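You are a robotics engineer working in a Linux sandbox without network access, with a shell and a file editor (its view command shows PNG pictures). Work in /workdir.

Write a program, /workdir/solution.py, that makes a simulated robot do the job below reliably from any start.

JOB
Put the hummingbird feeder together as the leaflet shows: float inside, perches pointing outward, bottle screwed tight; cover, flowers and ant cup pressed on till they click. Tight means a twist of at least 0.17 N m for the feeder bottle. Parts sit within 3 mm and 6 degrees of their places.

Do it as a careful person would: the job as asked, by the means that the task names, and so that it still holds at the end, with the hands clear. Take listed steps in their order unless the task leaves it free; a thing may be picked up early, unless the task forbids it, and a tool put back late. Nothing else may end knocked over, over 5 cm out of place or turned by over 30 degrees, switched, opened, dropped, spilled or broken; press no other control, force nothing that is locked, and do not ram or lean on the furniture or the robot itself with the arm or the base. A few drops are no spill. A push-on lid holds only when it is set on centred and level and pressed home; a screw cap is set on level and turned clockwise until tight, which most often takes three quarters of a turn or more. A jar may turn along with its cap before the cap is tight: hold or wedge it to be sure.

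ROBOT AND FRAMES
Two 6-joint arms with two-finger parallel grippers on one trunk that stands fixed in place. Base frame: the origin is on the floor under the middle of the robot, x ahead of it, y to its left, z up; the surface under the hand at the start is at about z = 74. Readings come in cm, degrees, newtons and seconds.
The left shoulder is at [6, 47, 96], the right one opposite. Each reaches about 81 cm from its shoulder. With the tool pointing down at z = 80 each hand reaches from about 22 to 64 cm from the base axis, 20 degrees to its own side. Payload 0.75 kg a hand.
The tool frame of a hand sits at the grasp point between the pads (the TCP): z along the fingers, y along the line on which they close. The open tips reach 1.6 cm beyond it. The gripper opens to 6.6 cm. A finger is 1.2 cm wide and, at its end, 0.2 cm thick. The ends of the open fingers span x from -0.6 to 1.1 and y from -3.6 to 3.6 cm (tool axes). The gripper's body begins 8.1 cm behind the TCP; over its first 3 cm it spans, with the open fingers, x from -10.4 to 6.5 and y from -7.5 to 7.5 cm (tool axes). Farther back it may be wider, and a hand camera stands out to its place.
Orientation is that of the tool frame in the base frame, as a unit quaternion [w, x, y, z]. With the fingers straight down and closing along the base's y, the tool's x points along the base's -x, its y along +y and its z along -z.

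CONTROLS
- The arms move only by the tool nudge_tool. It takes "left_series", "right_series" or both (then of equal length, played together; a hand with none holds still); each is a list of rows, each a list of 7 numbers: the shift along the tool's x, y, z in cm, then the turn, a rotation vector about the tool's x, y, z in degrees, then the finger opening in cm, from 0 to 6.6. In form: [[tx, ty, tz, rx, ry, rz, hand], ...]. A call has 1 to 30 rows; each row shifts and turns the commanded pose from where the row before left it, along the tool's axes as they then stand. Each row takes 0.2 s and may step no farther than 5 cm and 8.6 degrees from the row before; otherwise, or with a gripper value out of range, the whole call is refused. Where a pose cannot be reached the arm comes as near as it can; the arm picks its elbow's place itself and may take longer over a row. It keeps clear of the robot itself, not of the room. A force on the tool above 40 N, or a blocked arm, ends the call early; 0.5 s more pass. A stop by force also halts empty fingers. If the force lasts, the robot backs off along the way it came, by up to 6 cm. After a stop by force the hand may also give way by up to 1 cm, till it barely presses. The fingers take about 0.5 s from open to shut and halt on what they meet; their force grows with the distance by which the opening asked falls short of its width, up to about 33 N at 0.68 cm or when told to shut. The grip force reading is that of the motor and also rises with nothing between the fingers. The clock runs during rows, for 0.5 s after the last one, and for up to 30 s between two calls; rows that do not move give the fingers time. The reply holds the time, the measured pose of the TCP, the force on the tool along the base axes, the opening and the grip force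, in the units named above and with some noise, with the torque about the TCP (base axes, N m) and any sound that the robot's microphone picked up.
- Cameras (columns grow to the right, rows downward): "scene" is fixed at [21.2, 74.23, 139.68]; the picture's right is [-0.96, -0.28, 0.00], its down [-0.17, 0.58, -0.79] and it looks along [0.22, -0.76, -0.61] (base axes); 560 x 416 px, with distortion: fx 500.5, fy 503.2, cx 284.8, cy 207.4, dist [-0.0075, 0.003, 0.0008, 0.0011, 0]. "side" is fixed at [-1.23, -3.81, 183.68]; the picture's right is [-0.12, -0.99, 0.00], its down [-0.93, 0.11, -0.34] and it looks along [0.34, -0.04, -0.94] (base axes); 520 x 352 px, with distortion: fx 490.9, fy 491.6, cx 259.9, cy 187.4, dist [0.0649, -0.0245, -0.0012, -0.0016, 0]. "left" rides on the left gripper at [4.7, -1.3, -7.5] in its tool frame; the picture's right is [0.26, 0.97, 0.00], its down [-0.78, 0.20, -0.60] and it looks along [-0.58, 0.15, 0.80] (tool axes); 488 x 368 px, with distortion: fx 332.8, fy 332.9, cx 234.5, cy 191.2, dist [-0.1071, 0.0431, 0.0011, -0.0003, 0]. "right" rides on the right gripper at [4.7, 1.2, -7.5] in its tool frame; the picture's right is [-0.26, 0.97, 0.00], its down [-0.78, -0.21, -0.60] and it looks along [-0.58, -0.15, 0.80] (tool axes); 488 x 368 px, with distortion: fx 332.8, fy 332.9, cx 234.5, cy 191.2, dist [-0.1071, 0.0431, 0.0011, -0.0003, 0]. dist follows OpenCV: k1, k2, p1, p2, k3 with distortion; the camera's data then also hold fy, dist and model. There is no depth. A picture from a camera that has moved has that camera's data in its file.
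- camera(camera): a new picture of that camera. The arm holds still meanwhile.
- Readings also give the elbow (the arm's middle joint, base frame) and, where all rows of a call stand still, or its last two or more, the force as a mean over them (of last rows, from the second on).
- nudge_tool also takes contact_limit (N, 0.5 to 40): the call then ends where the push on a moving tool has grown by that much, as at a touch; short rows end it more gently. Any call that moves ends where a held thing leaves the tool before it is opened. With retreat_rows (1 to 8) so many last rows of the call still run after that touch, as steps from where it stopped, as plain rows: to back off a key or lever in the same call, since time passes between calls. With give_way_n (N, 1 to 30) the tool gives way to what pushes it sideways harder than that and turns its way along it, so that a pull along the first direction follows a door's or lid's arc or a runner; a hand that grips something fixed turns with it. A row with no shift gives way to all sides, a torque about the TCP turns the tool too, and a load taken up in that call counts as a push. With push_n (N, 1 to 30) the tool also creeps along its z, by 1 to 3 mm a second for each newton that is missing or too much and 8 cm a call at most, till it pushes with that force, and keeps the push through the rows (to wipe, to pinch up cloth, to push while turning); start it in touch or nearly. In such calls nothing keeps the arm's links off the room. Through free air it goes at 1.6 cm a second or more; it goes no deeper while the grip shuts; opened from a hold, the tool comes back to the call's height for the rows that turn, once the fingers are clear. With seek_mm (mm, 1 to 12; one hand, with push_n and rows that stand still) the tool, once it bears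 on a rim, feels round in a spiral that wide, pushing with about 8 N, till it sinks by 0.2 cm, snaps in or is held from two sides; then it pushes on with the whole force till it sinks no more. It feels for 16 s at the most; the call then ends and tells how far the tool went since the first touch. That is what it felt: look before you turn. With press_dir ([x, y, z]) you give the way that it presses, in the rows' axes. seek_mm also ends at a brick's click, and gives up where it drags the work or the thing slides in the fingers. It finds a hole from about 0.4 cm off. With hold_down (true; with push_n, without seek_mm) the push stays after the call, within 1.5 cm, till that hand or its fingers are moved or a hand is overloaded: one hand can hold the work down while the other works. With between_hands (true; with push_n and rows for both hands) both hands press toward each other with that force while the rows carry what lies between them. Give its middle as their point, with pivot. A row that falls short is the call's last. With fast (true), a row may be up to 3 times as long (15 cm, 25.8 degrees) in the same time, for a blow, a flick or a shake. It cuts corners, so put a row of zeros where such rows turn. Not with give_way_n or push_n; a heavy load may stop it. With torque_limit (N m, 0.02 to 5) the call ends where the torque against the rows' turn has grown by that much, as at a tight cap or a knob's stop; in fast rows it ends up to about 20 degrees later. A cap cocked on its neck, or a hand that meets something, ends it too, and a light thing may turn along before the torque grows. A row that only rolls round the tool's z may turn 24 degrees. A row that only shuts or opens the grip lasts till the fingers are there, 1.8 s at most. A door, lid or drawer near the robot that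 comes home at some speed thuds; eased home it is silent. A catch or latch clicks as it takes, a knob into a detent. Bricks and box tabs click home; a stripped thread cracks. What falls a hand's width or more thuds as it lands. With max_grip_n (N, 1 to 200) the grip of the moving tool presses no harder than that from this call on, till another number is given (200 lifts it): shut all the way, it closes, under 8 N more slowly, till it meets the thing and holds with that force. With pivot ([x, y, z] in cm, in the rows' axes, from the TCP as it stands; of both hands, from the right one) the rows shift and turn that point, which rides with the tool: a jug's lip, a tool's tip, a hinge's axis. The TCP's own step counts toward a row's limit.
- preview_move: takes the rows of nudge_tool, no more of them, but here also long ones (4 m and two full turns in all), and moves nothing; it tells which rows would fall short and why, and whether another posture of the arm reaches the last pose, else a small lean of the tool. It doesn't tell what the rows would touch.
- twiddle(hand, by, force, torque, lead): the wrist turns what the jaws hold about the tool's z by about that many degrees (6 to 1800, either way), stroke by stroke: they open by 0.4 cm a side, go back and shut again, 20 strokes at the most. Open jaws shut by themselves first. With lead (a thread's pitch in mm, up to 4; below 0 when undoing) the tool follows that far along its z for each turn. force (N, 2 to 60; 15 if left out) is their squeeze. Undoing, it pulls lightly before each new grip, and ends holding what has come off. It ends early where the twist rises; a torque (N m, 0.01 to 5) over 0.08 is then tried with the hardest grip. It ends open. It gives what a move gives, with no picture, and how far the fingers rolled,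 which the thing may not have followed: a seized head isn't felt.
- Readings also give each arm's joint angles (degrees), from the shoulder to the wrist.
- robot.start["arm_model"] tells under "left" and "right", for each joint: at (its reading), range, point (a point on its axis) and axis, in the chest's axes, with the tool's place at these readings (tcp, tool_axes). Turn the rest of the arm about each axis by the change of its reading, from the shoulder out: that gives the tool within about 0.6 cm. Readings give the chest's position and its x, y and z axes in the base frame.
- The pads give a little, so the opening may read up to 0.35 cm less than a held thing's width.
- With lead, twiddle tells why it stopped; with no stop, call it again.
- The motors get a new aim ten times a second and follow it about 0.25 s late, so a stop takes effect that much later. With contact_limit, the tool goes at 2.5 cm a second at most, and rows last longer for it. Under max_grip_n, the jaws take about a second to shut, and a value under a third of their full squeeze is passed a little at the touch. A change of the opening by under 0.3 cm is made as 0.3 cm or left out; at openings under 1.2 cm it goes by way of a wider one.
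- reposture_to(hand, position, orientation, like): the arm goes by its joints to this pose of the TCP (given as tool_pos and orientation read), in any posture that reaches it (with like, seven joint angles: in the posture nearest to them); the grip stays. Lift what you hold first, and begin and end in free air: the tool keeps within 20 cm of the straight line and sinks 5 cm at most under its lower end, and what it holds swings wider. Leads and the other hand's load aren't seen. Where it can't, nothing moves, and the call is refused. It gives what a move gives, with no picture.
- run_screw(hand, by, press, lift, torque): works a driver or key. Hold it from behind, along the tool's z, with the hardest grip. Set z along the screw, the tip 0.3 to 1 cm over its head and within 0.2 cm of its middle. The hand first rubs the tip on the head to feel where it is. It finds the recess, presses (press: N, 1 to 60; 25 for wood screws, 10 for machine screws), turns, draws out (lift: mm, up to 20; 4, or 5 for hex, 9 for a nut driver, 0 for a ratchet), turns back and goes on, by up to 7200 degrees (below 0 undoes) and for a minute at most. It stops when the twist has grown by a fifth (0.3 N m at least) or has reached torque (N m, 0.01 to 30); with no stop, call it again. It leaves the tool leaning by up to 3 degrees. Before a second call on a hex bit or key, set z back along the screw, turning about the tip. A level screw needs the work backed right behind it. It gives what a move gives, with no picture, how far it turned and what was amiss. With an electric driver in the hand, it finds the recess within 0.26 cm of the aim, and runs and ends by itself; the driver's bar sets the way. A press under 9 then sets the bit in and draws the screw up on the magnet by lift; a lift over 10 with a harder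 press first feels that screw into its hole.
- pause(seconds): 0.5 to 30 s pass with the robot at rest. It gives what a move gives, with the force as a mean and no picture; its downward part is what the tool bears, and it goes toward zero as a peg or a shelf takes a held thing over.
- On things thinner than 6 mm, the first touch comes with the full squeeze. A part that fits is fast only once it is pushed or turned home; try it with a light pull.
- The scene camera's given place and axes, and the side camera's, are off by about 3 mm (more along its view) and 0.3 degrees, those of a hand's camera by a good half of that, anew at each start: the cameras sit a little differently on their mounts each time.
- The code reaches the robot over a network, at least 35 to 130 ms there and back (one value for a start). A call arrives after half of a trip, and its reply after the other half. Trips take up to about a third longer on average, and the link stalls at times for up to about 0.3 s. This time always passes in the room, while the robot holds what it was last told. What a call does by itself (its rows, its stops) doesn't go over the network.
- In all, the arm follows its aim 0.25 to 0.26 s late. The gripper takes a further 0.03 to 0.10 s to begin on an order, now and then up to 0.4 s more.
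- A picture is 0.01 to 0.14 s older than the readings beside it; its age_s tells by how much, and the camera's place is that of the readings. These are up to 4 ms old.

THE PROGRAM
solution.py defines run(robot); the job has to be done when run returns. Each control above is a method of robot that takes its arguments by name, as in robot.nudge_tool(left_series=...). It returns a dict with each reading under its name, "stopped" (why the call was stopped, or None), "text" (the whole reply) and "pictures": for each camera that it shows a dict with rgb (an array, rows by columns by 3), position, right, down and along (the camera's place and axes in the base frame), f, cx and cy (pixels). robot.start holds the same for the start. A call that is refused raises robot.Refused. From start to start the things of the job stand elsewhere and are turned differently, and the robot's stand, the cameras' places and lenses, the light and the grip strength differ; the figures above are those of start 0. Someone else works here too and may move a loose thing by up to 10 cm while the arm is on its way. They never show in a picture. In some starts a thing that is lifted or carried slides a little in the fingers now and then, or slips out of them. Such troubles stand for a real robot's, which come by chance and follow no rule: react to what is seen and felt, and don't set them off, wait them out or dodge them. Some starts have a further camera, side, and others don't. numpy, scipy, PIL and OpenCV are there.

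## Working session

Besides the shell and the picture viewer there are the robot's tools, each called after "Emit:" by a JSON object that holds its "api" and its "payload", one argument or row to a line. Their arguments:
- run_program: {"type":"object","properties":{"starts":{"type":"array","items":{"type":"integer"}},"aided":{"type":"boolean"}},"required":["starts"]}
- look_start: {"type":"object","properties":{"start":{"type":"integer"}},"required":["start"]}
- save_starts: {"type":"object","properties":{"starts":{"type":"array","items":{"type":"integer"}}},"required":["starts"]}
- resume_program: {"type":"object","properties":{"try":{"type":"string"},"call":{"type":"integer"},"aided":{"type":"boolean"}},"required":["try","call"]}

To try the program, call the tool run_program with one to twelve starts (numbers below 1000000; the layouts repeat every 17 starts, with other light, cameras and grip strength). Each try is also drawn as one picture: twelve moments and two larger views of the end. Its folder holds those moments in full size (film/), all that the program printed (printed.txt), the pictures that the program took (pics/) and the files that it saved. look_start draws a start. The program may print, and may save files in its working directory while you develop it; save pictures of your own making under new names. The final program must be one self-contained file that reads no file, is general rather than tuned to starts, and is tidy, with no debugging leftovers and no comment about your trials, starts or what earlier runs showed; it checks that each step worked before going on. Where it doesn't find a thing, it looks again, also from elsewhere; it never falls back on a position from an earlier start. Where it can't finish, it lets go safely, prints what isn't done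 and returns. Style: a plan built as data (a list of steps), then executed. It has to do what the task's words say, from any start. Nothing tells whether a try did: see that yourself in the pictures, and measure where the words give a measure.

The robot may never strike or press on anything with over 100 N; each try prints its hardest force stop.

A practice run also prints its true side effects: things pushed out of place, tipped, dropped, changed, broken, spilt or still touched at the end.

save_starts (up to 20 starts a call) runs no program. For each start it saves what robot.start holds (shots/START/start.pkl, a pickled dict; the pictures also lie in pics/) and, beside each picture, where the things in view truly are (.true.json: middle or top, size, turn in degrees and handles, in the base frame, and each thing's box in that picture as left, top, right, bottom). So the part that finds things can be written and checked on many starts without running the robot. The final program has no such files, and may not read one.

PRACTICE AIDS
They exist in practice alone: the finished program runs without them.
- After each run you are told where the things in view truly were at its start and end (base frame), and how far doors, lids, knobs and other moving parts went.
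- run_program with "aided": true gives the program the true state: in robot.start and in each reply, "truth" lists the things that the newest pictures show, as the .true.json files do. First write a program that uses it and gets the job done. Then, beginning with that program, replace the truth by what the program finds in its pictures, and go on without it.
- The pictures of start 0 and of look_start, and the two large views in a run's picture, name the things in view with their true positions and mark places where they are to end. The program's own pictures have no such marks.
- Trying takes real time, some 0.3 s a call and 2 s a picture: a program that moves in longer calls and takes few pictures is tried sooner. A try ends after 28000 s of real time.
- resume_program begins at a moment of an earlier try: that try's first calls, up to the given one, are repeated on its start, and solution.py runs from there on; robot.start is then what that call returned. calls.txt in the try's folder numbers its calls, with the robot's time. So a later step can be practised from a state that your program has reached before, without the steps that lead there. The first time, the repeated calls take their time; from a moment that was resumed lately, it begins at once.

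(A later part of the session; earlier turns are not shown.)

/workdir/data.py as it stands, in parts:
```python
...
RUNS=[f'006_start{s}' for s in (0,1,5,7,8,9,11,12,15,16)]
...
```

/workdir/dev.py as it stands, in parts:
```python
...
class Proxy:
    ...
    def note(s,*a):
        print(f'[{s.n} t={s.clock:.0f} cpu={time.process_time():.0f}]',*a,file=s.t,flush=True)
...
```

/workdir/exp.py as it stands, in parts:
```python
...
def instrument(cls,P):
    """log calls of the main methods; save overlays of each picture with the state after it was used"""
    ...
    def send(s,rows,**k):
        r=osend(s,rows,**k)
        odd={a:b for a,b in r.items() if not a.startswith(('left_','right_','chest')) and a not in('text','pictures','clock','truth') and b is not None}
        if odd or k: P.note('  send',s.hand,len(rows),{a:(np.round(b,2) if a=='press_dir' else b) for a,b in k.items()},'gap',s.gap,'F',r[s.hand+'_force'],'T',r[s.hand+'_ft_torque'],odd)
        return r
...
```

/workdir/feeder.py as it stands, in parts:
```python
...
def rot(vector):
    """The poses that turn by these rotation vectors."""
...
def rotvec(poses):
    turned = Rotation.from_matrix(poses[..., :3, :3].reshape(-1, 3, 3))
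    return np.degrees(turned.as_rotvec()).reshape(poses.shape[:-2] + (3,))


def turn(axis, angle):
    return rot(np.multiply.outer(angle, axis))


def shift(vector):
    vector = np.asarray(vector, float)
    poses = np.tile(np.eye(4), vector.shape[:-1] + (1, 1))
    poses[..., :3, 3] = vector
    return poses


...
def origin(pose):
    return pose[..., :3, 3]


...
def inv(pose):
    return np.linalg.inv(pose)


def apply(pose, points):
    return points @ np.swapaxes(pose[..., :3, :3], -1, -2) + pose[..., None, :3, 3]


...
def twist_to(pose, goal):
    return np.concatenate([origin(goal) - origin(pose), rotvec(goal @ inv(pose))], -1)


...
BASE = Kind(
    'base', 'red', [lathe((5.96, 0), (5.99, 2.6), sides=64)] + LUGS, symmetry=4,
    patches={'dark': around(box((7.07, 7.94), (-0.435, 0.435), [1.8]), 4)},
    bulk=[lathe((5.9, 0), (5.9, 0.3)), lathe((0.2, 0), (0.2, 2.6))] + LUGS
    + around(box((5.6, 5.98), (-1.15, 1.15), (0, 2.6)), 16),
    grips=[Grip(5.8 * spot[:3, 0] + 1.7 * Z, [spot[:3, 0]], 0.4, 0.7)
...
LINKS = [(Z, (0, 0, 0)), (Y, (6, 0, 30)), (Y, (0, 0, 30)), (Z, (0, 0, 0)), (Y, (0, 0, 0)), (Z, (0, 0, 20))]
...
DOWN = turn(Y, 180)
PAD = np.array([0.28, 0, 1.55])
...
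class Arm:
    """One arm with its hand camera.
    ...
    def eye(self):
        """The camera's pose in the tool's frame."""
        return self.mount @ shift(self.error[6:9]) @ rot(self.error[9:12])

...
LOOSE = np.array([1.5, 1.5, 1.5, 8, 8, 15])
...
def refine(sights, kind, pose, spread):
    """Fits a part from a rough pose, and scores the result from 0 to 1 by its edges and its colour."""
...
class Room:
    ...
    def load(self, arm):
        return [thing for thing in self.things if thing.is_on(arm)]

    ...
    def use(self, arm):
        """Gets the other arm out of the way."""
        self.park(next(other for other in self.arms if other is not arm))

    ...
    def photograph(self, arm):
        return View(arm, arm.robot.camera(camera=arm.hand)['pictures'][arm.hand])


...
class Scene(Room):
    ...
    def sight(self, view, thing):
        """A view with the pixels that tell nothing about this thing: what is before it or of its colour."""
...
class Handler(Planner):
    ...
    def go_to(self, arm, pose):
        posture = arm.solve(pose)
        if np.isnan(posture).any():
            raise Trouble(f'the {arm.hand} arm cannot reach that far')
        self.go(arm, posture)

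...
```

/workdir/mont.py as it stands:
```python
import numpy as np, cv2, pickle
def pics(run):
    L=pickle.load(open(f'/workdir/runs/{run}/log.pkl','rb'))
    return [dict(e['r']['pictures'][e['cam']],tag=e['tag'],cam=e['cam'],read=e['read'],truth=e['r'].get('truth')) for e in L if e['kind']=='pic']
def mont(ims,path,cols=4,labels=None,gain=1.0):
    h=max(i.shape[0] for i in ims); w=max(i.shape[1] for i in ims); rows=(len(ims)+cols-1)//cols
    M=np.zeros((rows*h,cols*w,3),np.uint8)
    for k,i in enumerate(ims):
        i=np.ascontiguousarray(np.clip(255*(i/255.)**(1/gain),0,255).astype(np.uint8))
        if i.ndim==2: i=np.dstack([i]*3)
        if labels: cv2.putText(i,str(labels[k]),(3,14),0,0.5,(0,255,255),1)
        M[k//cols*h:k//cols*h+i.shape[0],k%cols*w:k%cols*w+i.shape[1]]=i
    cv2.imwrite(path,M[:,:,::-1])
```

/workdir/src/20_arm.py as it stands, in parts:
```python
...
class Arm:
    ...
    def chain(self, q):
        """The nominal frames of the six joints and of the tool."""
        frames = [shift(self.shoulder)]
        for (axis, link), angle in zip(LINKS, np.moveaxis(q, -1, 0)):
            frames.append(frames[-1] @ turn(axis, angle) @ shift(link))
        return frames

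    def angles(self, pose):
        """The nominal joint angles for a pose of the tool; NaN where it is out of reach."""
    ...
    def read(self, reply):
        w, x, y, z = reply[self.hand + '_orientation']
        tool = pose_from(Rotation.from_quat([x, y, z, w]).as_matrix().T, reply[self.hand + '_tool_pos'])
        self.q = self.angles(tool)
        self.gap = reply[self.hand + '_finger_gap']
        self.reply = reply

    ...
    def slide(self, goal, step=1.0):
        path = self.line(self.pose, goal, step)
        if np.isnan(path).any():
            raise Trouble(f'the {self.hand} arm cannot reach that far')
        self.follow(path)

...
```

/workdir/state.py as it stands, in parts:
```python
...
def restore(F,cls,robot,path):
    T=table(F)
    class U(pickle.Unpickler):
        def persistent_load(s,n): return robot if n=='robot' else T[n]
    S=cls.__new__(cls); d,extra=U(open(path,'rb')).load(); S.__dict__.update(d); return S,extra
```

Emit:
{"api": "run_program", "payload": {
  "starts": [13,6],
  "aided": true
}}

```text
start 13: the program ran to its end; ended at 161 s after 100 calls; force stops 0; side effects: none; picture: runs/007_start13/film.png
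truly, at the start (base frame, cm): feeder base middle [29.9, 0.7, 75.3], turned 114.0 degrees; feeder float middle [45.3, 10.7, 74.9], turned -96.0 degrees; feeder perch middle [40.7, -38.8, 74.5], turned 24.0 degrees; feeder perch middle [22.5, -24.1, 74.5], turned -88.0 degrees; feeder perch middle [23.0, -36.9, 74.5], turned 3.0 degrees; feeder perch middle [43.7, -30.2, 74.5], turned 171.0 degrees; feeder cover middle [32.9, 24.1, 75.5], turned 172.0 degrees; feeder flower middle [27.1, 45.8, 75.2], turned -110.0 degrees; feeder flower middle [21.9, 21.3, 75.2], turned 124.0 degrees; feeder flower middle [41.2, 41.8, 75.2], turned 88.0 degrees; feeder flower middle [46.1, 5.0, 75.2], turned 46.0 degrees; feeder bottle middle [46.4, -4.7, 76.6], turned -152.0 degrees; ant cup middle [62.2, -26.1, 75.9], turned 89.0 degrees; flower block middle [43.5, 29.0, 74.8], turned -90.0 degrees; bottle block middle [42.5, -16.0, 74.9], turned -90.0 degrees; perch block middle [28.5, -23.0, 74.9], turned -90.0 degrees
truly, at the end (base frame, cm): feeder base middle [29.9, 0.7, 75.3], turned 114.0 degrees; feeder float middle [29.9, 0.7, 75.3], turned -51.0 degrees; feeder perch middle [40.7, -38.8, 74.5], turned 24.0 degrees; feeder perch middle [22.5, -24.1, 74.5], turned -88.0 degrees; feeder perch middle [23.0, -36.9, 74.5], turned 3.0 degrees; feeder perch middle [43.7, -30.2, 74.5], turned 171.0 degrees; feeder cover middle [32.9, 24.0, 75.5], turned 172.0 degrees; feeder flower middle [27.1, 45.8, 75.2], turned -110.0 degrees; feeder flower middle [21.9, 21.3, 75.2], turned 124.0 degrees; feeder flower middle [41.2, 41.8, 75.2], turned 88.0 degrees; feeder flower middle [46.1, 5.0, 75.2], turned 46.0 degrees; feeder bottle middle [46.4, -4.7, 76.6], turned -152.0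 degrees; ant cup middle [62.2, -26.1, 75.9], turned 89.0 degrees; flower block middle [43.5, 29.0, 74.8], turned -90.0 degrees; feeder leaflet middle [61.9, 4.0, 87.3], turned -90.0 degrees; bottle block middle [42.5, -16.0, 74.9], turned -90.0 degrees

start 6: the program ran to its end; ended at 204 s after 121 calls; force stops 0; side effects: none; picture: runs/007_start6/film.png
truly, at the start (base frame, cm): feeder base middle [35.4, -2.6, 75.3], turned -44.0 degrees; feeder float middle [28.2, 24.0, 74.9], turned -13.0 degrees; feeder perch middle [57.5, -25.1, 74.5], turned 6.0 degrees; feeder perch middle [33.6, -45.9, 74.5], turned -98.0 degrees; feeder perch middle [26.7, -18.7, 74.5], turned 174.0 degrees; feeder perch middle [25.7, -40.5, 74.5], turned -120.0 degrees; feeder cover middle [34.7, 36.8, 75.5], turned -164.0 degrees; feeder flower middle [46.2, 37.9, 75.2], turned 45.0 degrees; feeder flower middle [37.6, 14.0, 75.2], turned -71.0 degrees; feeder flower middle [51.7, 11.7, 75.2], turned -112.0 degrees; feeder flower middle [51.8, 3.9, 75.2], turned 110.0 degrees; feeder bottle middle [62.3, -37.2, 76.6], turned -41.0 degrees; ant cup middle [63.9, -27.1, 75.9], turned -175.0 degrees; perch block middle [33.5, -28.0, 74.9], turned -90.0 degrees; bottle block middle [47.5, -21.0, 74.9], turned -90.0 degrees; flower block middle [48.5, 24.0, 74.8], turned -90.0 degrees
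truly, at the end (base frame, cm): feeder base middle [35.4, -2.3, 75.3], turned -43.0 degrees; feeder float middle [35.4, -2.3, 75.3], turned 80.0 degrees; feeder perch middle [57.5, -25.1, 74.5], turned 6.0 degrees; feeder perch middle [33.6, -45.9, 74.5], turned -98.0 degrees; feeder perch middle [26.7, -18.7, 74.5], turned 174.0 degrees; feeder perch middle [25.7, -40.5, 74.5], turned -120.0 degrees; feeder cover middle [35.4, -2.2, 77.6], turned -43.0 degrees; feeder flower middle [46.2, 37.9, 75.2], turned 45.0 degrees; feeder flower middle [37.6, 14.0, 75.2], turned -71.0 degrees; feeder flower middle [51.7, 11.7, 75.2], turned -112.0 degrees; feeder flower middle [51.8, 3.9, 75.2], turned 110.0 degrees; feeder bottle middle [62.3, -37.2, 76.6], turned -41.0 degrees; ant cup middle [63.9, -27.1, 75.9], turned -175.0 degrees; bottle block middle [47.5, -21.0, 74.9], turned -90.0 degrees; perch block middle [33.5, -28.0, 74.9], turned -90.0 degrees; feeder leaflet middle [65.2, 1.9, 87.3], turned -90.0 degrees
```

```bash
cd /workdir/runs && for r in 007_start13 007_start6; do echo == $r; sed -n '/CHECKPOINT survey/,$p' $r/log.txt | grep -v "^\[[0-9]* t=[0-9]* cpu=[0-9]*\] \(base\|cover\|bottle\|ant\|flower\|perch\|float\|block\)" | cut -c1-420; done; ls 007_start6/ov
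```

```text
== 007_start13
[70 t=116 cpu=10] CHECKPOINT survey 70
[70 t=116 cpu=11] MOVE float 0.3689874544599715 left 0.020647375467208164 0.09847452184693828
[71 t=128 cpu=11]   send left 22 {} gap 2.79 F [2.7, -3.3, -0.7] T [0.02, 0.05, 0.01] {"left joints allow a turn about the tool's z of": [60.0, -280.0]}
[72 t=128 cpu=11] locate float True [-0.06 -0.02  0.02 -0.3  -0.08 -0.01] share 0.95 pts 136
[73 t=129 cpu=11]   send left 3 {} gap 2.79 F [-0.8, -0.8, 1.1] T [0.06, 0.07, -0.02] {"left joints allow a turn about the tool's z of": [60.0, -280.0]}
[74 t=130 cpu=11]   send left 3 {} gap 2.79 F [-2.1, 1.7, 1.7] T [0.07, 0.05, 0.0] {"left joints allow a turn about the tool's z of": [60.0, -280.0]}
[75 t=131 cpu=11]   send left 1 {} gap 2.79 F [3.5, -3.6, -1.0] T [0.02, 0.05, 0.02] {"left joints allow a turn about the tool's z of": [60.0, -280.0]}
[76 t=132 cpu=11]   send left 1 {} gap 2.79 F [2.6, -3.1, -1.8] T [0.06, 0.06, -0.04] {"left joints allow a turn about the tool's z of": [60.0, -280.0]}
[77 t=133 cpu=11]   send left 1 {'max_grip_n': 200} gap 1.46 F [2.3, -2.1, 0.8] T [-0.02, -0.03, -0.03] {"left joints allow a turn about the tool's z of": [60.0, -280.0]}
[78 t=134 cpu=11]   send left 4 {} gap 1.46 F [0.0, -0.9, -1.9] T [-0.03, -0.06, -0.01] {"left joints allow a turn about the tool's z of": [60.0, -280.0]}
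[79 t=134 cpu=11] measure_held float True [ 0.09 -0.1   0.13 -0.35 -0.41 -2.43] share 0.80 pts 91
[80 t=137 cpu=11]   send left 11 {} gap 1.46 F [2.0, -3.5, -1.7] T [-0.05, -0.04, 0.0] {"left joints allow a turn about the tool's z of": [130.0, -220.0]}
[81 t=137 cpu=11] measure_held float True [-0.05 -0.02 -0.01 -0.13  0.03 -1.25] share 0.92 pts 107
[81 t=137 cpu=11] measure_feeder base True [ 0.02  0.02 -0.06  0.03 -0.01 -0.04] share 0.97 pts 147
[82 t=139 cpu=11]   send left 3 {} gap 1.46 F [-0.3, -1.0, 1.0] T [0.04, 0.05, -0.01] {"left joints allow a turn about the tool's z of": [130.0, -220.0]}
[83 t=139 cpu=12] measure_feeder base True [-0.    0.01  0.02 -0.   -0.01 -0.15] share 0.96 pts 151
[83 t=139 cpu=12] measure_held float True [-0.   -0.04 -0.04  0.27  0.17 -0.68] share 0.90 pts 104
[84 t=140 cpu=12]   send left 1 {} gap 1.46 F [2.3, -4.6, -1.0] T [0.08, 0.0, 0.04] {"left joints allow a turn about the tool's z of": [130.0, -220.0]}
[85 t=140 cpu=12]   send left 1 {} gap 1.46 F [2.0, -3.7, -1.5] T [0.07, 0.0, -0.01] {"left joints allow a turn about the tool's z of": [130.0, -220.0]}
[86 t=141 cpu=12]   send left 1 {} gap 1.46 F [0.7, 0.4, -1.3] T [-0.08, -0.02, 0.03] {"left joints allow a turn about the tool's z of": [130.0, -220.0]}
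[87 t=142 cpu=12]   send left 1 {} gap 1.46 F [-1.3, 2.8, 0.0] T [-0.02, 0.01, 0.0] {"left joints allow a turn about the tool's z of": [130.0, -220.0]}
[88 t=143 cpu=12]   send left 2 {} gap 1.46 F [0.4, -0.8, 0.6] T [0.05, 0.03, 0.0] {"left joints allow a turn about the tool's z of": [130.0, -220.0]}
[88 t=143 cpu=12] entry [ 0.01 -0.09  2.72 -0.12 -0.16 14.87]
[89 t=144 cpu=12]   send left 5 {} gap 1.46 F [0.0, 0.2, 3.5] T [0.11, 0.09, -0.02] {"left joints allow a turn about the tool's z of": [130.0, -220.0]}
[89 t=144 cpu=12] in [ 0.03  0.03  0.54 -0.02  0.24 15.11]
[91 t=145 cpu=12]   send left 1 {'max_grip_n': 200} gap 2.75 F [0.2, 1.1, 0.5] T [0.07, 0.01, 0.02] {"left joints allow a turn about the tool's z of": [130.0, -220.0]}
[92 t=147 cpu=12]   send left 6 {} gap 2.75 F [-0.4, -0.3, -1.5] T [-0.05, -0.04, 0.01] {"left joints allow a turn about the tool's z of": [130.0, -220.0]}
[93 t=147 cpu=12] measure_feeder base True [ 0.03 -0.    0.02  0.01 -0.04  0.08] share 0.98 pts 191
[93 t=147 cpu=12] seen [ 0.01 -0.02  0.39 -0.03  0.02 14.49]
[93 t=147 cpu=12] CHECKPOINT float 93
[93 t=147 cpu=14] MOVE cover 3.7129899496013165e-05 left 0.08154980527260686 0.1498648406560866
[94 t=153 cpu=14]   send left 17 {} gap 4.86 F [1.6, -1.4, -0.9] T [0.02, 0.08, 0.03] {"left joints allow a turn about the tool's z of": [200.0, -140.0]}
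[95 t=153 cpu=14] locate cover True [-0.03  0.07  0.06  0.06 -0.08  0.07] share 1.00 pts 229
[96 t=155 cpu=14]   send left 3 {} gap 4.86 F [0.4, -0.6, 1.4] T [0.07, 0.01, 0.0] {"left joints allow a turn about the tool's z of": [200.0, -140.0]}
[97 t=156 cpu=14]   send left 3 {} gap 4.86 F [0.8, -0.1, 0.6] T [0.05, 0.1, 0.02] {"left joints allow a turn about the tool's z of": [200.0, -140.0]}
[98 t=157 cpu=14]   send left 1 {'max_grip_n': 200} gap 3.91 F [0.5, 0.0, 9.6] T [0.32, 0.1, -0.01] {"left joints allow a turn about the tool's z of": [200.0, -140.0]}
[99 t=159 cpu=14]   send left 1 {'max_grip_n': 200} gap 4.9 F [0.2, -0.1, 0.2] T [0.02, 0.07, 0.02] {"left joints allow a turn about the tool's z of": [200.0, -140.0]}
[100 t=161 cpu=14]   send left 5 {} gap 4.9 F [-0.6, 0.4, -2.5] T [-0.03, -0.06, -0.01] {"left joints allow a turn about the tool's z of": [200.0, -140.0]}
[100 t=161 cpu=14] Traceback (most recent call last):
  File "solution.py", line 20, in run
    th=S.all_of(COVER)[0]; m,seat=fetch(th,COVER_SEAT[None],4,3.5); arm=m.arm
                                  ~~~~~^^^^^^^^^^^^^^^^^^^^^^^^^^^
  File "solution.py", line 13, in fetch
    if S.pick(m): return m,seat
       ~~~~~~^^^
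  File "/workdir/feeder.py", line 1383, in pick
    raise Trouble(f'the fingers missed the {thing.kind.name}')
feeder.Trouble: the fingers missed the cover

== 007_start6
[73 t=126 cpu=9] CHECKPOINT survey 73
[73 t=126 cpu=11] MOVE float 0.7583086229592471 left 7.513708186779116 7.313892146839416
[74 t=140 cpu=11]   send left 30 {} gap 2.8 F [1.6, -1.7, -1.0] T [0.04, 0.07, -0.02] {"left joints allow a turn about the tool's z of": [210.0, -140.0]}
[75 t=140 cpu=11] locate float True [-0.08 -0.02  0.04  0.39  0.01 -0.11] share 0.96 pts 144
[76 t=141 cpu=11]   send left 3 {} gap 2.8 F [0.4, -1.1, 0.3] T [0.05, 0.06, -0.04] {"left joints allow a turn about the tool's z of": [210.0, -140.0]}
[77 t=142 cpu=11]   send left 3 {} gap 2.8 F [1.3, 0.0, 1.3] T [0.05, 0.05, -0.03] {"left joints allow a turn about the tool's z of": [200.0, -140.0]}
[78 t=144 cpu=11]   send left 1 {'max_grip_n': 200} gap 1.45 F [0.2, 0.0, 0.3] T [-0.06, -0.04, 0.01] {"left joints allow a turn about the tool's z of": [200.0, -140.0]}
[79 t=145 cpu=11]   send left 4 {} gap 1.45 F [0.3, 0.6, -1.3] T [-0.04, -0.05, -0.01] {"left joints allow a turn about the tool's z of": [210.0, -140.0]}
[80 t=145 cpu=11] measure_held float True [-0.08 -0.06  0.19 -0.81  1.03 -0.43] share 0.80 pts 94
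[81 t=149 cpu=11]   send left 17 {} gap 1.45 F [-2.4, 4.0, 0.5] T [-0.05, 0.0, -0.01] {"left joints allow a turn about the tool's z of": [320.0, -30.0]}
[82 t=149 cpu=11] measure_held float True [-0.02 -0.04  0.    1.99 -0.21 -0.89] share 0.92 pts 108
[82 t=149 cpu=11] measure_feeder base True [ 0.01  0.01  0.03 -0.03  0.02 -0.05] share 0.99 pts 165
[83 t=151 cpu=11]   send left 3 {} gap 1.45 F [0.0, -0.3, 1.1] T [0.09, 0.01, 0.01] {"left joints allow a turn about the tool's z of": [320.0, -30.0]}
[84 t=151 cpu=12] measure_feeder base True [-0.01  0.02  0.01 -0.07  0.04 -0.03] share 0.94 pts 166
[84 t=151 cpu=12] measure_held float True [ 0.03  0.05 -0.03 -0.3   0.72  0.7 ] share 0.92 pts 109
[85 t=152 cpu=12]   send left 1 {} gap 1.45 F [2.5, -4.5, -1.4] T [0.03, 0.05, 0.0] {"left joints allow a turn about the tool's z of": [320.0, -30.0]}
[86 t=152 cpu=12]   send left 1 {} gap 1.45 F [3.6, -4.1, -1.4] T [0.05, 0.05, -0.03] {"left joints allow a turn about the tool's z of": [320.0, -30.0]}
[87 t=153 cpu=12]   send left 1 {} gap 1.45 F [-1.0, 0.9, 1.3] T [-0.02, -0.02, -0.01] {"left joints allow a turn about the tool's z of": [320.0, -30.0]}
[88 t=154 cpu=12]   send left 1 {} gap 1.45 F [1.7, -2.0, -2.2] T [0.07, 0.07, 0.01] {"left joints allow a turn about the tool's z of": [320.0, -30.0]}
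[89 t=155 cpu=12]   send left 3 {} gap 1.45 F [-1.4, 1.9, 1.8] T [-0.07, -0.02, -0.01] {"left joints allow a turn about the tool's z of": [320.0, -30.0]}
[89 t=155 cpu=12] entry [ 0.09  0.07  2.68  0.02 -0.28 44.88]
[90 t=157 cpu=12]   send left 5 {} gap 1.45 F [-2.7, 2.0, 5.2] T [0.1, -0.01, -0.01] {"left joints allow a turn about the tool's z of": [320.0, -30.0]}
[90 t=157 cpu=12] in [ 0.07  0.08  0.58  0.23 -0.05 44.97]
[92 t=158 cpu=12]   send left 1 {'max_grip_n': 200} gap 2.75 F [-0.1, 0.1, 2.3] T [0.07, 0.0, -0.01] {"left joints allow a turn about the tool's z of": [320.0, -30.0]}
[93 t=160 cpu=12]   send left 5 {} gap 2.75 F [2.3, -2.7, -1.3] T [-0.04, 0.0, 0.05] {"left joints allow a turn about the tool's z of": [320.0, -30.0]}
[94 t=160 cpu=12] measure_feeder base True [-0.05  0.11 -0.01  0.06 -0.02 -0.05] share 0.97 pts 156
[94 t=160 cpu=12] seen [ 0.04  0.01  0.45  0.05 -0.22 41.41]
[94 t=160 cpu=12] CHECKPOINT float 94
[94 t=160 cpu=13] MOVE cover 0.13499422049421483 left 7.184785038308223 7.363038287335381
[95 t=168 cpu=13]   send left 30 {} gap 4.85 F [1.4, -0.7, -1.1] T [0.06, 0.05, -0.07] {"left joints allow a turn about the tool's z of": [70.0, -280.0]}
[96 t=170 cpu=13]   send left 6 {} gap 4.85 F [2.6, -0.9, -0.8] T [0.01, 0.04, -0.01] {"left joints allow a turn about the tool's z of": [30.0, -310.0]}
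[97 t=170 cpu=13] locate cover True [-0.03  0.1   0.11  0.24  0.12  0.11] share 1.00 pts 227
[98 t=171 cpu=14]   send left 3 {} gap 4.85 F [0.4, -0.1, 0.4] T [0.07, 0.05, -0.01] {"left joints allow a turn about the tool's z of": [30.0, -310.0]}
[99 t=173 cpu=14]   send left 3 {} gap 4.85 F [0.8, -0.5, 0.8] T [0.0, 0.02, 0.0] {"left joints allow a turn about the tool's z of": [30.0, -310.0]}
[100 t=174 cpu=14]   send left 1 {'max_grip_n': 200} gap 3.8 F [-1.3, 0.8, 3.6] T [-0.09, -0.27, 0.0] {"left joints allow a turn about the tool's z of": [30.0, -310.0]}
[101 t=175 cpu=14]   send left 4 {} gap 3.8 F [0.6, 0.5, -2.6] T [-0.01, -0.02, 0.02] {"left joints allow a turn about the tool's z of": [30.0, -310.0]}
[102 t=175 cpu=14] measure_held cover True [-0.06  0.02  0.01 -0.1   0.2  -0.06] share 0.85 pts 181
[103 t=181 cpu=14]   send left 23 {} gap 3.8 F [-2.5, 5.3, -0.5] T [-0.09, -0.02, -0.01] {"left joints allow a turn about the tool's z of": [200.0, -140.0]}
[104 t=181 cpu=14] measure_held cover True [ 0.01 -0.03  0.01  0.04  0.07 -0.39] share 1.00 pts 157
[104 t=181 cpu=14] measure_feeder base False [ 0.  0.  0.  0. -0. -0.] share 0.00 pts 0
[105 t=185 cpu=14]   send left 16 {} gap 3.8 F [-2.2, 1.7, 0.6] T [0.02, -0.1, 0.05] {"left joints allow a turn about the tool's z of": [200.0, -150.0]}
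[106 t=185 cpu=14] measure_feeder base True [ 0.03 -0.01  0.08 -0.01  0.03  0.03] share 0.89 pts 183
[107 t=189 cpu=15]   send left 16 {} gap 3.8 F [0.0, -0.3, 0.3] T [0.09, 0.01, 0.03] {"left joints allow a turn about the tool's z of": [200.0, -140.0]}
[108 t=190 cpu=15]   send left 3 {} gap 3.8 F [-0.7, -0.8, 0.7] T [0.02, 0.04, 0.03] {"left joints allow a turn about the tool's z of": [200.0, -140.0]}
[109 t=190 cpu=15] measure_feeder base False [ 0.  0.  0.  0.  0. -0.] share 0.00 pts 0
[109 t=190 cpu=15] measure_held cover True [ 0.02  0.02  0.01  0.11  0.22 -0.06] share 1.00 pts 134
[110 t=192 cpu=15]   send left 1 {} gap 3.8 F [-1.5, 3.0, 0.2] T [0.02, 0.04, 0.0] {"left joints allow a turn about the tool's z of": [200.0, -140.0]}
[111 t=192 cpu=15]   send left 1 {} gap 3.8 F [1.0, -2.5, -2.6] T [-0.05, 0.0, 0.02] {"left joints allow a turn about the tool's z of": [200.0, -140.0]}
[112 t=193 cpu=15]   send left 1 {} gap 3.8 F [3.8, -5.3, -2.5] T [0.13, -0.03, -0.03] {"left joints allow a turn about the tool's z of": [200.0, -140.0]}
[113 t=194 cpu=15]   send left 1 {} gap 3.8 F [-0.3, 0.7, -0.8] T [-0.03, 0.01, 0.03] {"left joints allow a turn about the tool's z of": [200.0, -140.0]}
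[114 t=195 cpu=15]   send left 1 {} gap 3.8 F [-2.3, 4.1, -0.7] T [-0.03, -0.03, -0.02] {"left joints allow a turn about the tool's z of": [200.0, -140.0]}
[114 t=195 cpu=15] entry [ 0.03 -0.15  2.89 -0.29  0.09 89.83]
[114 t=195 cpu=15] CHECKPOINT cover entry 114
[115 t=197 cpu=15]   send left 8 {'push_n': 8, 'press_dir': array([ 0.14, -0.  ,  0.99])} gap 3.8 F [-1.6, 1.9, 10.7] T [0.31, 0.17, 0.04] {"left joints allow a turn about the tool's z of": [200.0, -140.0]}
[115 t=197 cpu=15] pushed 8 [-0.1  -0.55  2.39 -0.67  1.12 89.83]
[115 t=197 cpu=15] clock: 196.8
left_tool_pos: [36.44, -2.34, 79.43]
left_orientation: [0.076, 0.28, 0.957, 0.008]
left_force: [-1.6, 1.9, 10.7]
left_mean force: [-1.71, 2.7, 5.42]
left_ft_torque: [0.31, 0.17, 0.04]
left_finger_gap: 3.8
left_grasp_force: 30.7
left_joint angles: [60.7, 53.5, 0.0, 55.7, -7.4, 65.4, 30.8]
left_elbow: [19.62, 22.91, 109.1]
right_tool_pos: [29.18, -55.47, 101.95]
right_orientation: [-0.01, 0.053, 0.998, -0.021]
right_force: [0.2, 0.4, -0.6]
right_mean force: [0.15, -0.09, 0.01]
right_ft_torque: [0.02, 0.03, 0.0]
right_finger_gap: 6.6
right_grasp_force: 0.0
right_joint angles: [-17.9, -20.3, 0.0, 118.5, -2.7, 82.4, -11.5]
right_elbow: [1.4, -45.49, 126.2]
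left joints allow a turn about the tool's z of: [200.0, -140.0]
chest position: [-0.01, -0.02, 96.03]
chest axes: [[1.0, 0.0, 0.0002], [0.0, 1.0, -0.0001], [-0.0002, 0.0001, 1.0]]
[116 t=199 cpu=15]   send left 8 {'push_n': 16, 'press_dir': array([0.15, 0.01, 0.99])} gap 3.8 F [-3.4, 4.5, 16.1] T [0.27, 0.13, 0.07] {"left joints allow a turn about the tool's z of": [200.0, -140.0]}
[116 t=199 cpu=15] pushed 16 [-0.13 -0.76  2.38 -1.05  1.62 89.82]
[116 t=199 cpu=15] clock: 199.0
left_tool_pos: [36.55, -2.49, 79.42]
left_orientation: [0.08, 0.28, 0.957, 0.005]
left_force: [-3.4, 4.5, 16.1]
left_mean force: [-3.08, 3.78, 14.93]
left_ft_torque: [0.27, 0.13, 0.07]
left_finger_gap: 3.8
left_grasp_force: 31.0
left_joint angles: [60.6, 53.5, 0.0, 55.7, -7.5, 64.8, 30.8]
left_elbow: [19.6, 22.89, 108.99]
right_tool_pos: [29.18, -55.47, 101.95]
right_orientation: [-0.01, 0.053, 0.998, -0.021]
right_force: [0.2, -0.3, 0.3]
right_mean force: [0.06, 0.16, 0.0]
right_ft_torque: [0.02, 0.0, 0.04]
right_finger_gap: 6.6
right_grasp_force: 0.0
right_joint angles: [-17.9, -20.3, 0.0, 118.5, -2.7, 82.4, -11.5]
right_elbow: [1.4, -45.49, 126.2]
left joints allow a turn about the tool's z of: [200.0, -140.0]
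chest position: [-0.02, -0.01, 96.03]
chest axes: [[1.0, 0.0, 0.0003], [0.0, 1.0, -0.0001], [-0.0003, 0.0001, 1.0]]
[117 t=201 cpu=15]   send left 8 {'push_n': 25, 'press_dir': array([0.16, 0.01, 0.99])} gap 3.8 F [-5.0, 5.6, 25.0] T [0.43, 0.1, 0.06] {"left joints allow a turn about the tool's z of": [200.0, -140.0]}
[117 t=201 cpu=15] pushed 25 [-0.21 -1.28  2.36 -1.92  2.79 89.77]
[117 t=201 cpu=15] clock: 201.2
left_tool_pos: [36.82, -2.86, 79.38]
left_orientation: [0.089, 0.28, 0.956, -0.002]
left_force: [-5.0, 5.6, 25.0]
left_mean force: [-4.11, 6.07, 21.78]
left_ft_torque: [0.43, 0.1, 0.06]
left_finger_gap: 3.8
left_grasp_force: 30.8
left_joint angles: [60.6, 53.6, 0.0, 55.8, -7.7, 63.3, 30.9]
left_elbow: [19.6, 22.89, 108.99]
right_tool_pos: [29.18, -55.47, 101.96]
right_orientation: [-0.01, 0.053, 0.998, -0.021]
right_force: [0.6, -0.4, 0.1]
right_mean force: [0.12, -0.16, -0.08]
right_ft_torque: [0.01, -0.03, 0.03]
right_finger_gap: 6.6
right_grasp_force: 0.1
right_joint angles: [-17.9, -20.3, 0.0, 118.5, -2.7, 82.4, -11.5]
right_elbow: [1.4, -45.49, 126.2]
left joints allow a turn about the tool's z of: [200.0, -140.0]
chest position: [-0.04, 0.0, 96.03]
chest axes: [[1.0, 0.0, 0.0004], [0.0, 1.0, -0.0002], [-0.0004, 0.0002, 1.0]]
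[119 t=202 cpu=15]   send left 1 {'max_grip_n': 200} gap 4.85 F [-3.3, 3.4, 20.5] T [0.45, 0.04, 0.03] {"left joints allow a turn about the tool's z of": [200.0, -140.0]}
[120 t=204 cpu=15]   send left 5 {} gap 4.9 F [3.2, -5.0, -1.7] T [-0.01, -0.07, -0.01] {"left joints allow a turn about the tool's z of": [200.0, -140.0]}
[121 t=204 cpu=15] seen [  0.39  -1.25   2.59  16.5   -9.09 120.34]
[121 t=204 cpu=15] CHECKPOINT cover 121
004.png
006.png
008.png
010.png
012.png
014.png
016.png
018.png
022.png
024.png
026.png
028.png
030.png
032.png
034.png
036.png
038.png
040.png
042.png
045.png
047.png
049.png
052.png
054.png
058.png
060.png
062.png
064.png
066.png
068.png
071.png
073.png
075.png
080.png
082.png
084.png
091.png
094.png
097.png
102.png
104.png
106.png
109.png
118.png
121.png
```

```bash
cd /workdir && cat > ov.py <<'E'
import sys,cv2,numpy as np
from mont import mont
run=sys.argv[1]; ns=sys.argv[2].split(','); cols=int(sys.argv[3]) if len(sys.argv)>3 else 3; k=float(sys.argv[4]) if len(sys.argv)>4 else 1
ims=[cv2.resize(cv2.imread(f'runs/{run}/ov/{int(n):03d}.png')[...,::-1],None,fx=k,fy=k,interpolation=cv2.INTER_AREA if k<1 else cv2.INTER_CUBIC) for n in ns]
mont(ims,'view/a.png',cols,ns)
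E
python ov.py 007_start6 75,80,84,94,97,102,106,109,121
```

```text
(no output)
```

View /workdir/view/a.png

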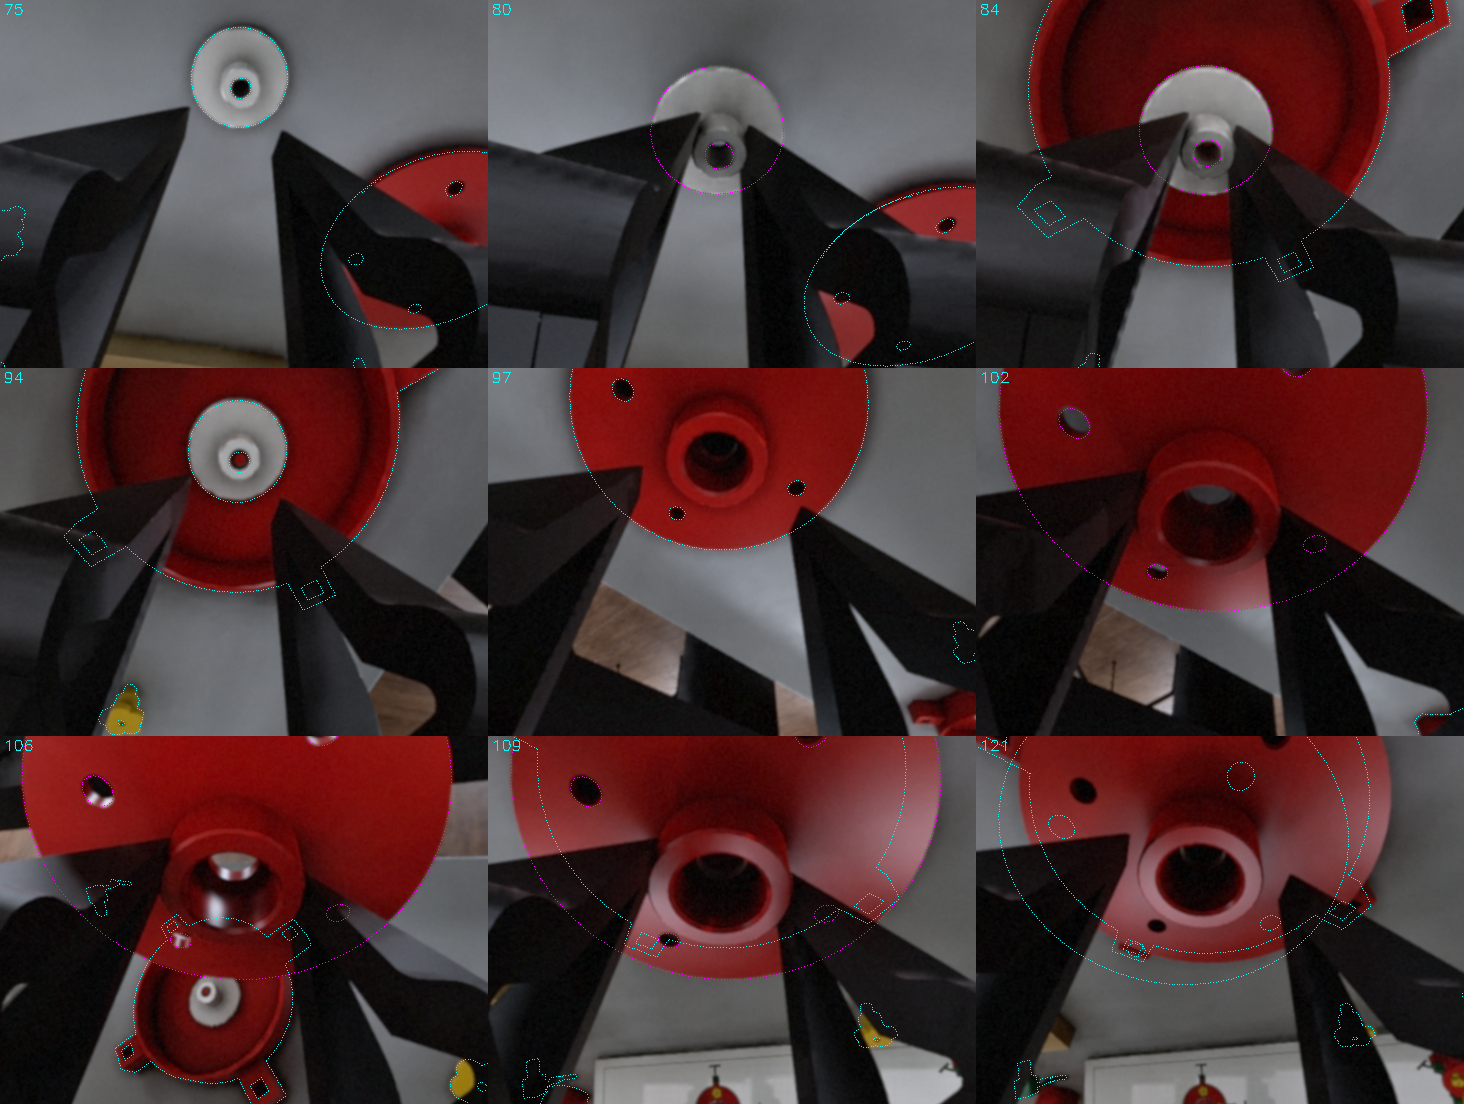

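```bash
cd /workdir && python ov.py 007_start6 109,118,121 3; sed -n 108,122p runs/007_start6/calls.txt | cut -c1-250
```

```text
108 190.5 s nudge_tool
109 190.6 s camera
110 191.5 s nudge_tool
111 192.3 s nudge_tool
112 193.1 s nudge_tool
113 193.9 s nudge_tool
114 194.7 s nudge_tool
115 196.8 s nudge_tool
116 199.0 s nudge_tool
117 201.2 s nudge_tool
118 201.3 s camera
119 202.3 s nudge_tool
120 204.1 s nudge_tool
121 204.2 s camera
```

View /workdir/view/a.png

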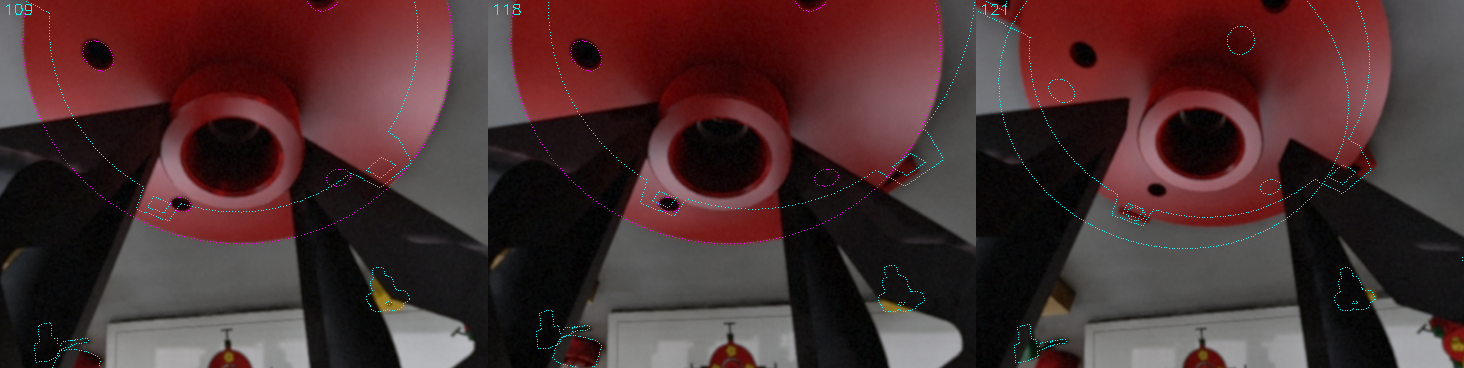

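View /workdir/runs/007_start6/film.png

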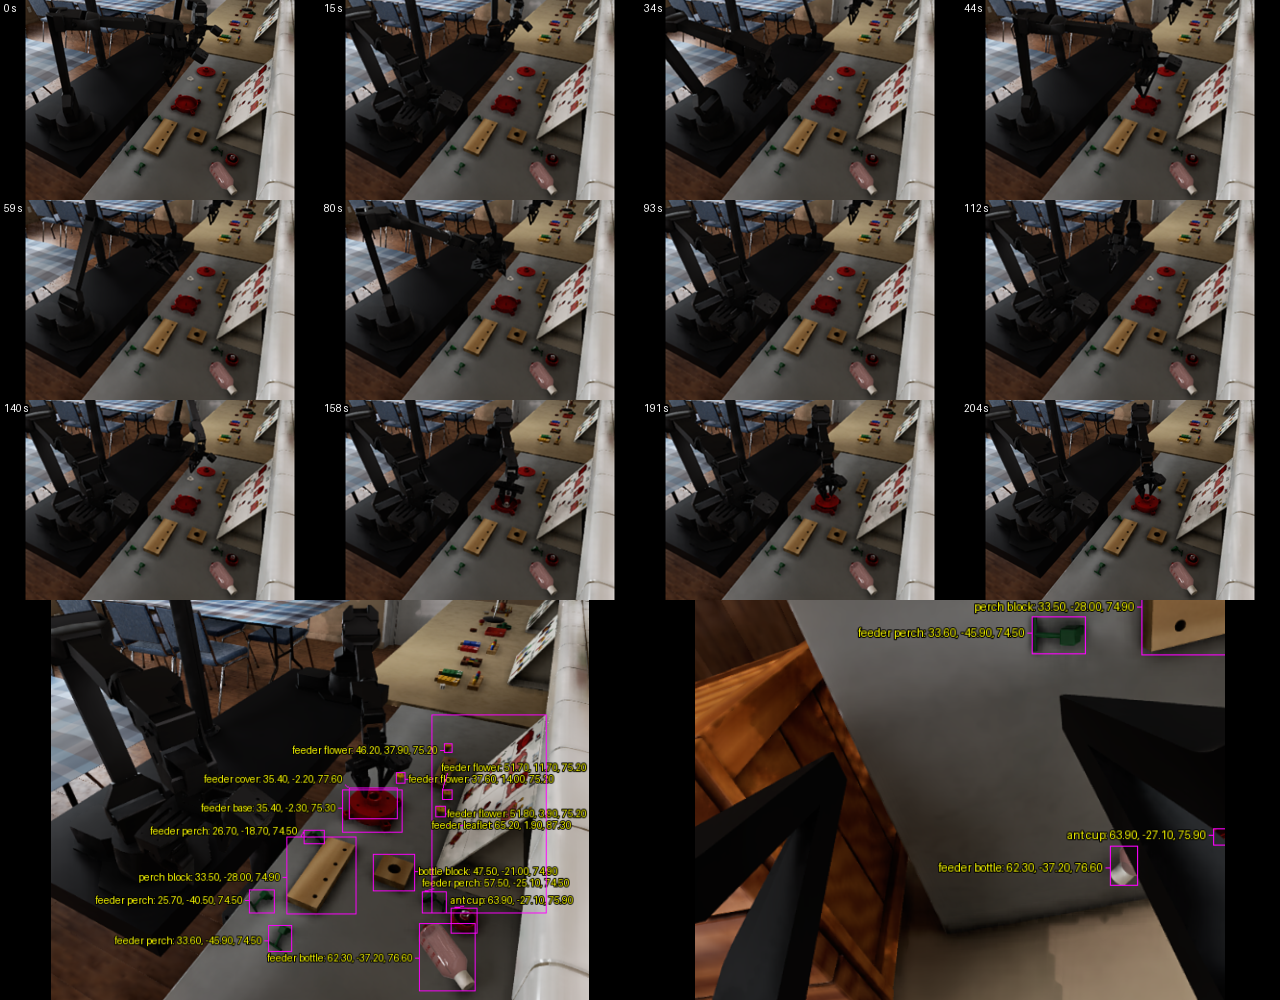

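```bash
cd /workdir && cat > k1.py <<'E'
from data import *
import pickle
rows=[]
for run in RUNS:
    D=pickle.load(open(f'/workdir/runs/{run}/data.pkl','rb'))
    class R: start=D['start']
    for h in('left','right'):
        a=Arm(R,h); C=a.chain(a.aim)[-1]; out=[]
        for n,name,k,q,tag in load(run):
            if name=='nudge_tool' and h+'_series' in k:
                for w in k[h+'_series']: C=C@shift(w[:3])@rot(w[3:6])
                if any('out of reach' in x for x in q): break
                a.read(q); fr=a.chain(a.q); F_=np.array(q[h+'_force']); T=np.array(q[h+'_ft_torque']); p=origin(fr[-1])
                tau=[(fr[j][:3,:3]@LINKS[j][0])@(T+np.cross((p-origin(fr[j]))/100,F_)) for j in range(6)]
                out.append(np.r_[a.angles(C)-a.q,tau,a.q])
        rows.append(np.array(out))
for j in range(6):
    ks=[]
    for o in rows:
        if len(o)<12: continue
        reach=30.6*np.sin(np.radians(o[:,13]+11.3))+30*np.sin(np.radians(o[:,13]+o[:,14]))
        A=np.c_[o[:,6+j],np.ones(len(o)),reach if j in(1,2) else 0*reach]; c=np.linalg.lstsq(A,o[:,j],rcond=None)[0]; ks.append((c[0],np.std(A@c-o[:,j]),np.abs(o[:,6+j]).mean()))
    print(j,np.array(ks).mean(0),np.array(ks).std(0))
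E
python k1.py
```

```text
0 [0.05 0.25 0.21] [0.11 0.04 0.03]
1 [-0.    0.7   0.27] [0.49 0.08 0.05]
2 [-0.45  0.4   0.78] [0.11 0.1  0.06]
3 [-0.45  0.36  0.09] [0.75 0.06 0.02]
4 [0.16 0.35 0.54] [0.15 0.06 0.05]
5 [-0.8   0.37  0.02] [3.58 0.06 0.  ]
```

```bash
cd /workdir && python - <<'P'
s=open('exp.py').read()
s=s.replace("if not a.startswith(('left_','right_','chest'))","if not a.startswith(('left_','right_','chest','left joints allow','right joints allow'))")
s=s.replace("if odd or k:","if odd or set(k)-{'max_grip_n'} or k and s.opening==0:")
s+='''
def resumed(cls,P,run,n):
    S,extra=state.restore(F,cls,P,f'/workdir/runs/{run}/state_{n}.pkl'); P.n=n; return S,extra
'''
open('exp.py','w').write(s)
P
cat > solution.py <<'E'
import sys; sys.path.insert(0,'/workdir')
from exp import *
def run(robot):
    P=Proxy(robot); instrument(Handler,P); out=[]
    try:
        S,_=resumed(Handler,P,'007_start6',73)
        def command(arm,aim,n=3):
            poses=arm.chain(np.linspace(arm.aim,aim,n+1))[-1]; st=inv(poses[:-1])@poses[1:]
            r=arm.send(np.r_[np.c_[origin(st),rotvec(st)],np.zeros((3,6))]); arm.aim=aim; return r
        for arm,spot,yaw in((S.arms[0],(25,6),150),(S.arms[1],(39,-14),-100)):
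            S.use(arm); arm.opening=0
            T=shift([*spot,74+1.55+.3])@turn(Z,yaw)@DOWN
            S.go_to(arm,shift(3*Z)@T); arm.slide(T)
            v=S.photograph(arm); m=refine([S.sight(v,S.feeder)],BASE,S.feeder.pose,LOOSE); P.note('free',m.points,twist_to(S.feeder.pose,m.pose))
            a0=arm.aim.copy(); e=np.eye(6)
            offs=[e[1]*k for k in(0,1,2,3,4)]+[e[1]*4+e[j]*s*k for j,k in((0,.7),(2,1),(3,1),(4,1),(5,3)) for s in(1,-1,0)]+[e[1]*k for k in(2,0)]
            for i,o in enumerate(offs):
                r=command(arm,a0+o); h=arm.hand; fr=arm.chain(arm.q); F_=np.array(r[h+'_mean force']); T_=np.array(r[h+'_ft_torque']); p=origin(fr[-1])
                tau=np.array([(fr[j][:3,:3]@LINKS[j][0])@(T_+np.cross((p-origin(fr[j]))/100,F_)) for j in range(6)])
                P.note(o,'defl',arm.aim-arm.q,'tau',tau,'F',F_,'tip',apply(arm.pose,PAD)[0]); out.append((h,arm.aim-arm.q,tau,arm.q))
                if i in(2,4,19):
                    v=S.photograph(arm); m=refine([S.sight(v,S.feeder)],BASE,S.feeder.pose,LOOSE); P.note('loaded',m.points,twist_to(S.feeder.pose,m.pose))
            arm.slide(shift(3*Z)@T)
    except Exception: P.note(traceback.format_exc())
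    pickle.dump(out,open('k.pkl','wb'))
E
```

```text
(no output)
```

Emit:
{"api": "resume_program", "payload": {
  "try": "007_start6",
  "call": 73
}}

```text
start 6: the program ran to its end; ended at 143 s after 12 calls; force stops 0; side effects: none; picture: runs/008_start6/film.png
truly, at the start (base frame, cm): feeder base middle [35.4, -2.6, 75.3], turned -44.0 degrees; feeder float middle [28.2, 24.0, 74.9], turned -13.0 degrees; feeder perch middle [57.5, -25.1, 74.5], turned 6.0 degrees; feeder perch middle [33.6, -45.9, 74.5], turned -98.0 degrees; feeder perch middle [26.7, -18.7, 74.5], turned 174.0 degrees; feeder perch middle [25.7, -40.5, 74.5], turned -120.0 degrees; feeder cover middle [34.7, 36.8, 75.5], turned -164.0 degrees; feeder flower middle [46.2, 37.9, 75.2], turned 45.0 degrees; feeder flower middle [37.6, 14.0, 75.2], turned -71.0 degrees; feeder flower middle [51.7, 11.7, 75.2], turned -112.0 degrees; feeder flower middle [51.8, 3.9, 75.2], turned 110.0 degrees; feeder bottle middle [62.3, -37.2, 76.6], turned -41.0 degrees; ant cup middle [63.9, -27.1, 75.9], turned -175.0 degrees; perch block middle [33.5, -28.0, 74.9], turned -90.0 degrees; bottle block middle [47.5, -21.0, 74.9], turned -90.0 degrees; flower block middle [48.5, 24.0, 74.8], turned -90.0 degrees
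truly, at the end (base frame, cm): feeder base middle [35.4, -2.6, 75.3], turned -44.0 degrees; feeder float middle [28.2, 24.0, 74.9], turned -13.0 degrees; feeder perch middle [57.5, -25.1, 74.5], turned 6.0 degrees; feeder perch middle [33.6, -45.9, 74.5], turned -98.0 degrees; feeder perch middle [26.7, -18.7, 74.5], turned 174.0 degrees; feeder perch middle [25.7, -40.5, 74.5], turned -120.0 degrees; feeder cover middle [34.7, 36.8, 75.5], turned -164.0 degrees; feeder flower middle [46.2, 37.9, 75.2], turned 45.0 degrees; feeder flower middle [37.6, 14.0, 75.2], turned -71.0 degrees; feeder flower middle [51.7, 11.7, 75.2], turned -112.0 degrees; feeder flower middle [51.8, 3.9, 75.2], turned 110.0 degrees; feeder bottle middle [62.3, -37.2, 76.6], turned -41.0 degrees; ant cup middle [63.9, -27.1, 75.9], turned -175.0 degrees; flower block middle [48.5, 24.0, 74.8], turned -90.0 degrees; perch block middle [33.5, -28.0, 74.9], turned -90.0 degrees; bottle block middle [47.5, -21.0, 74.9], turned -90.0 degrees
```

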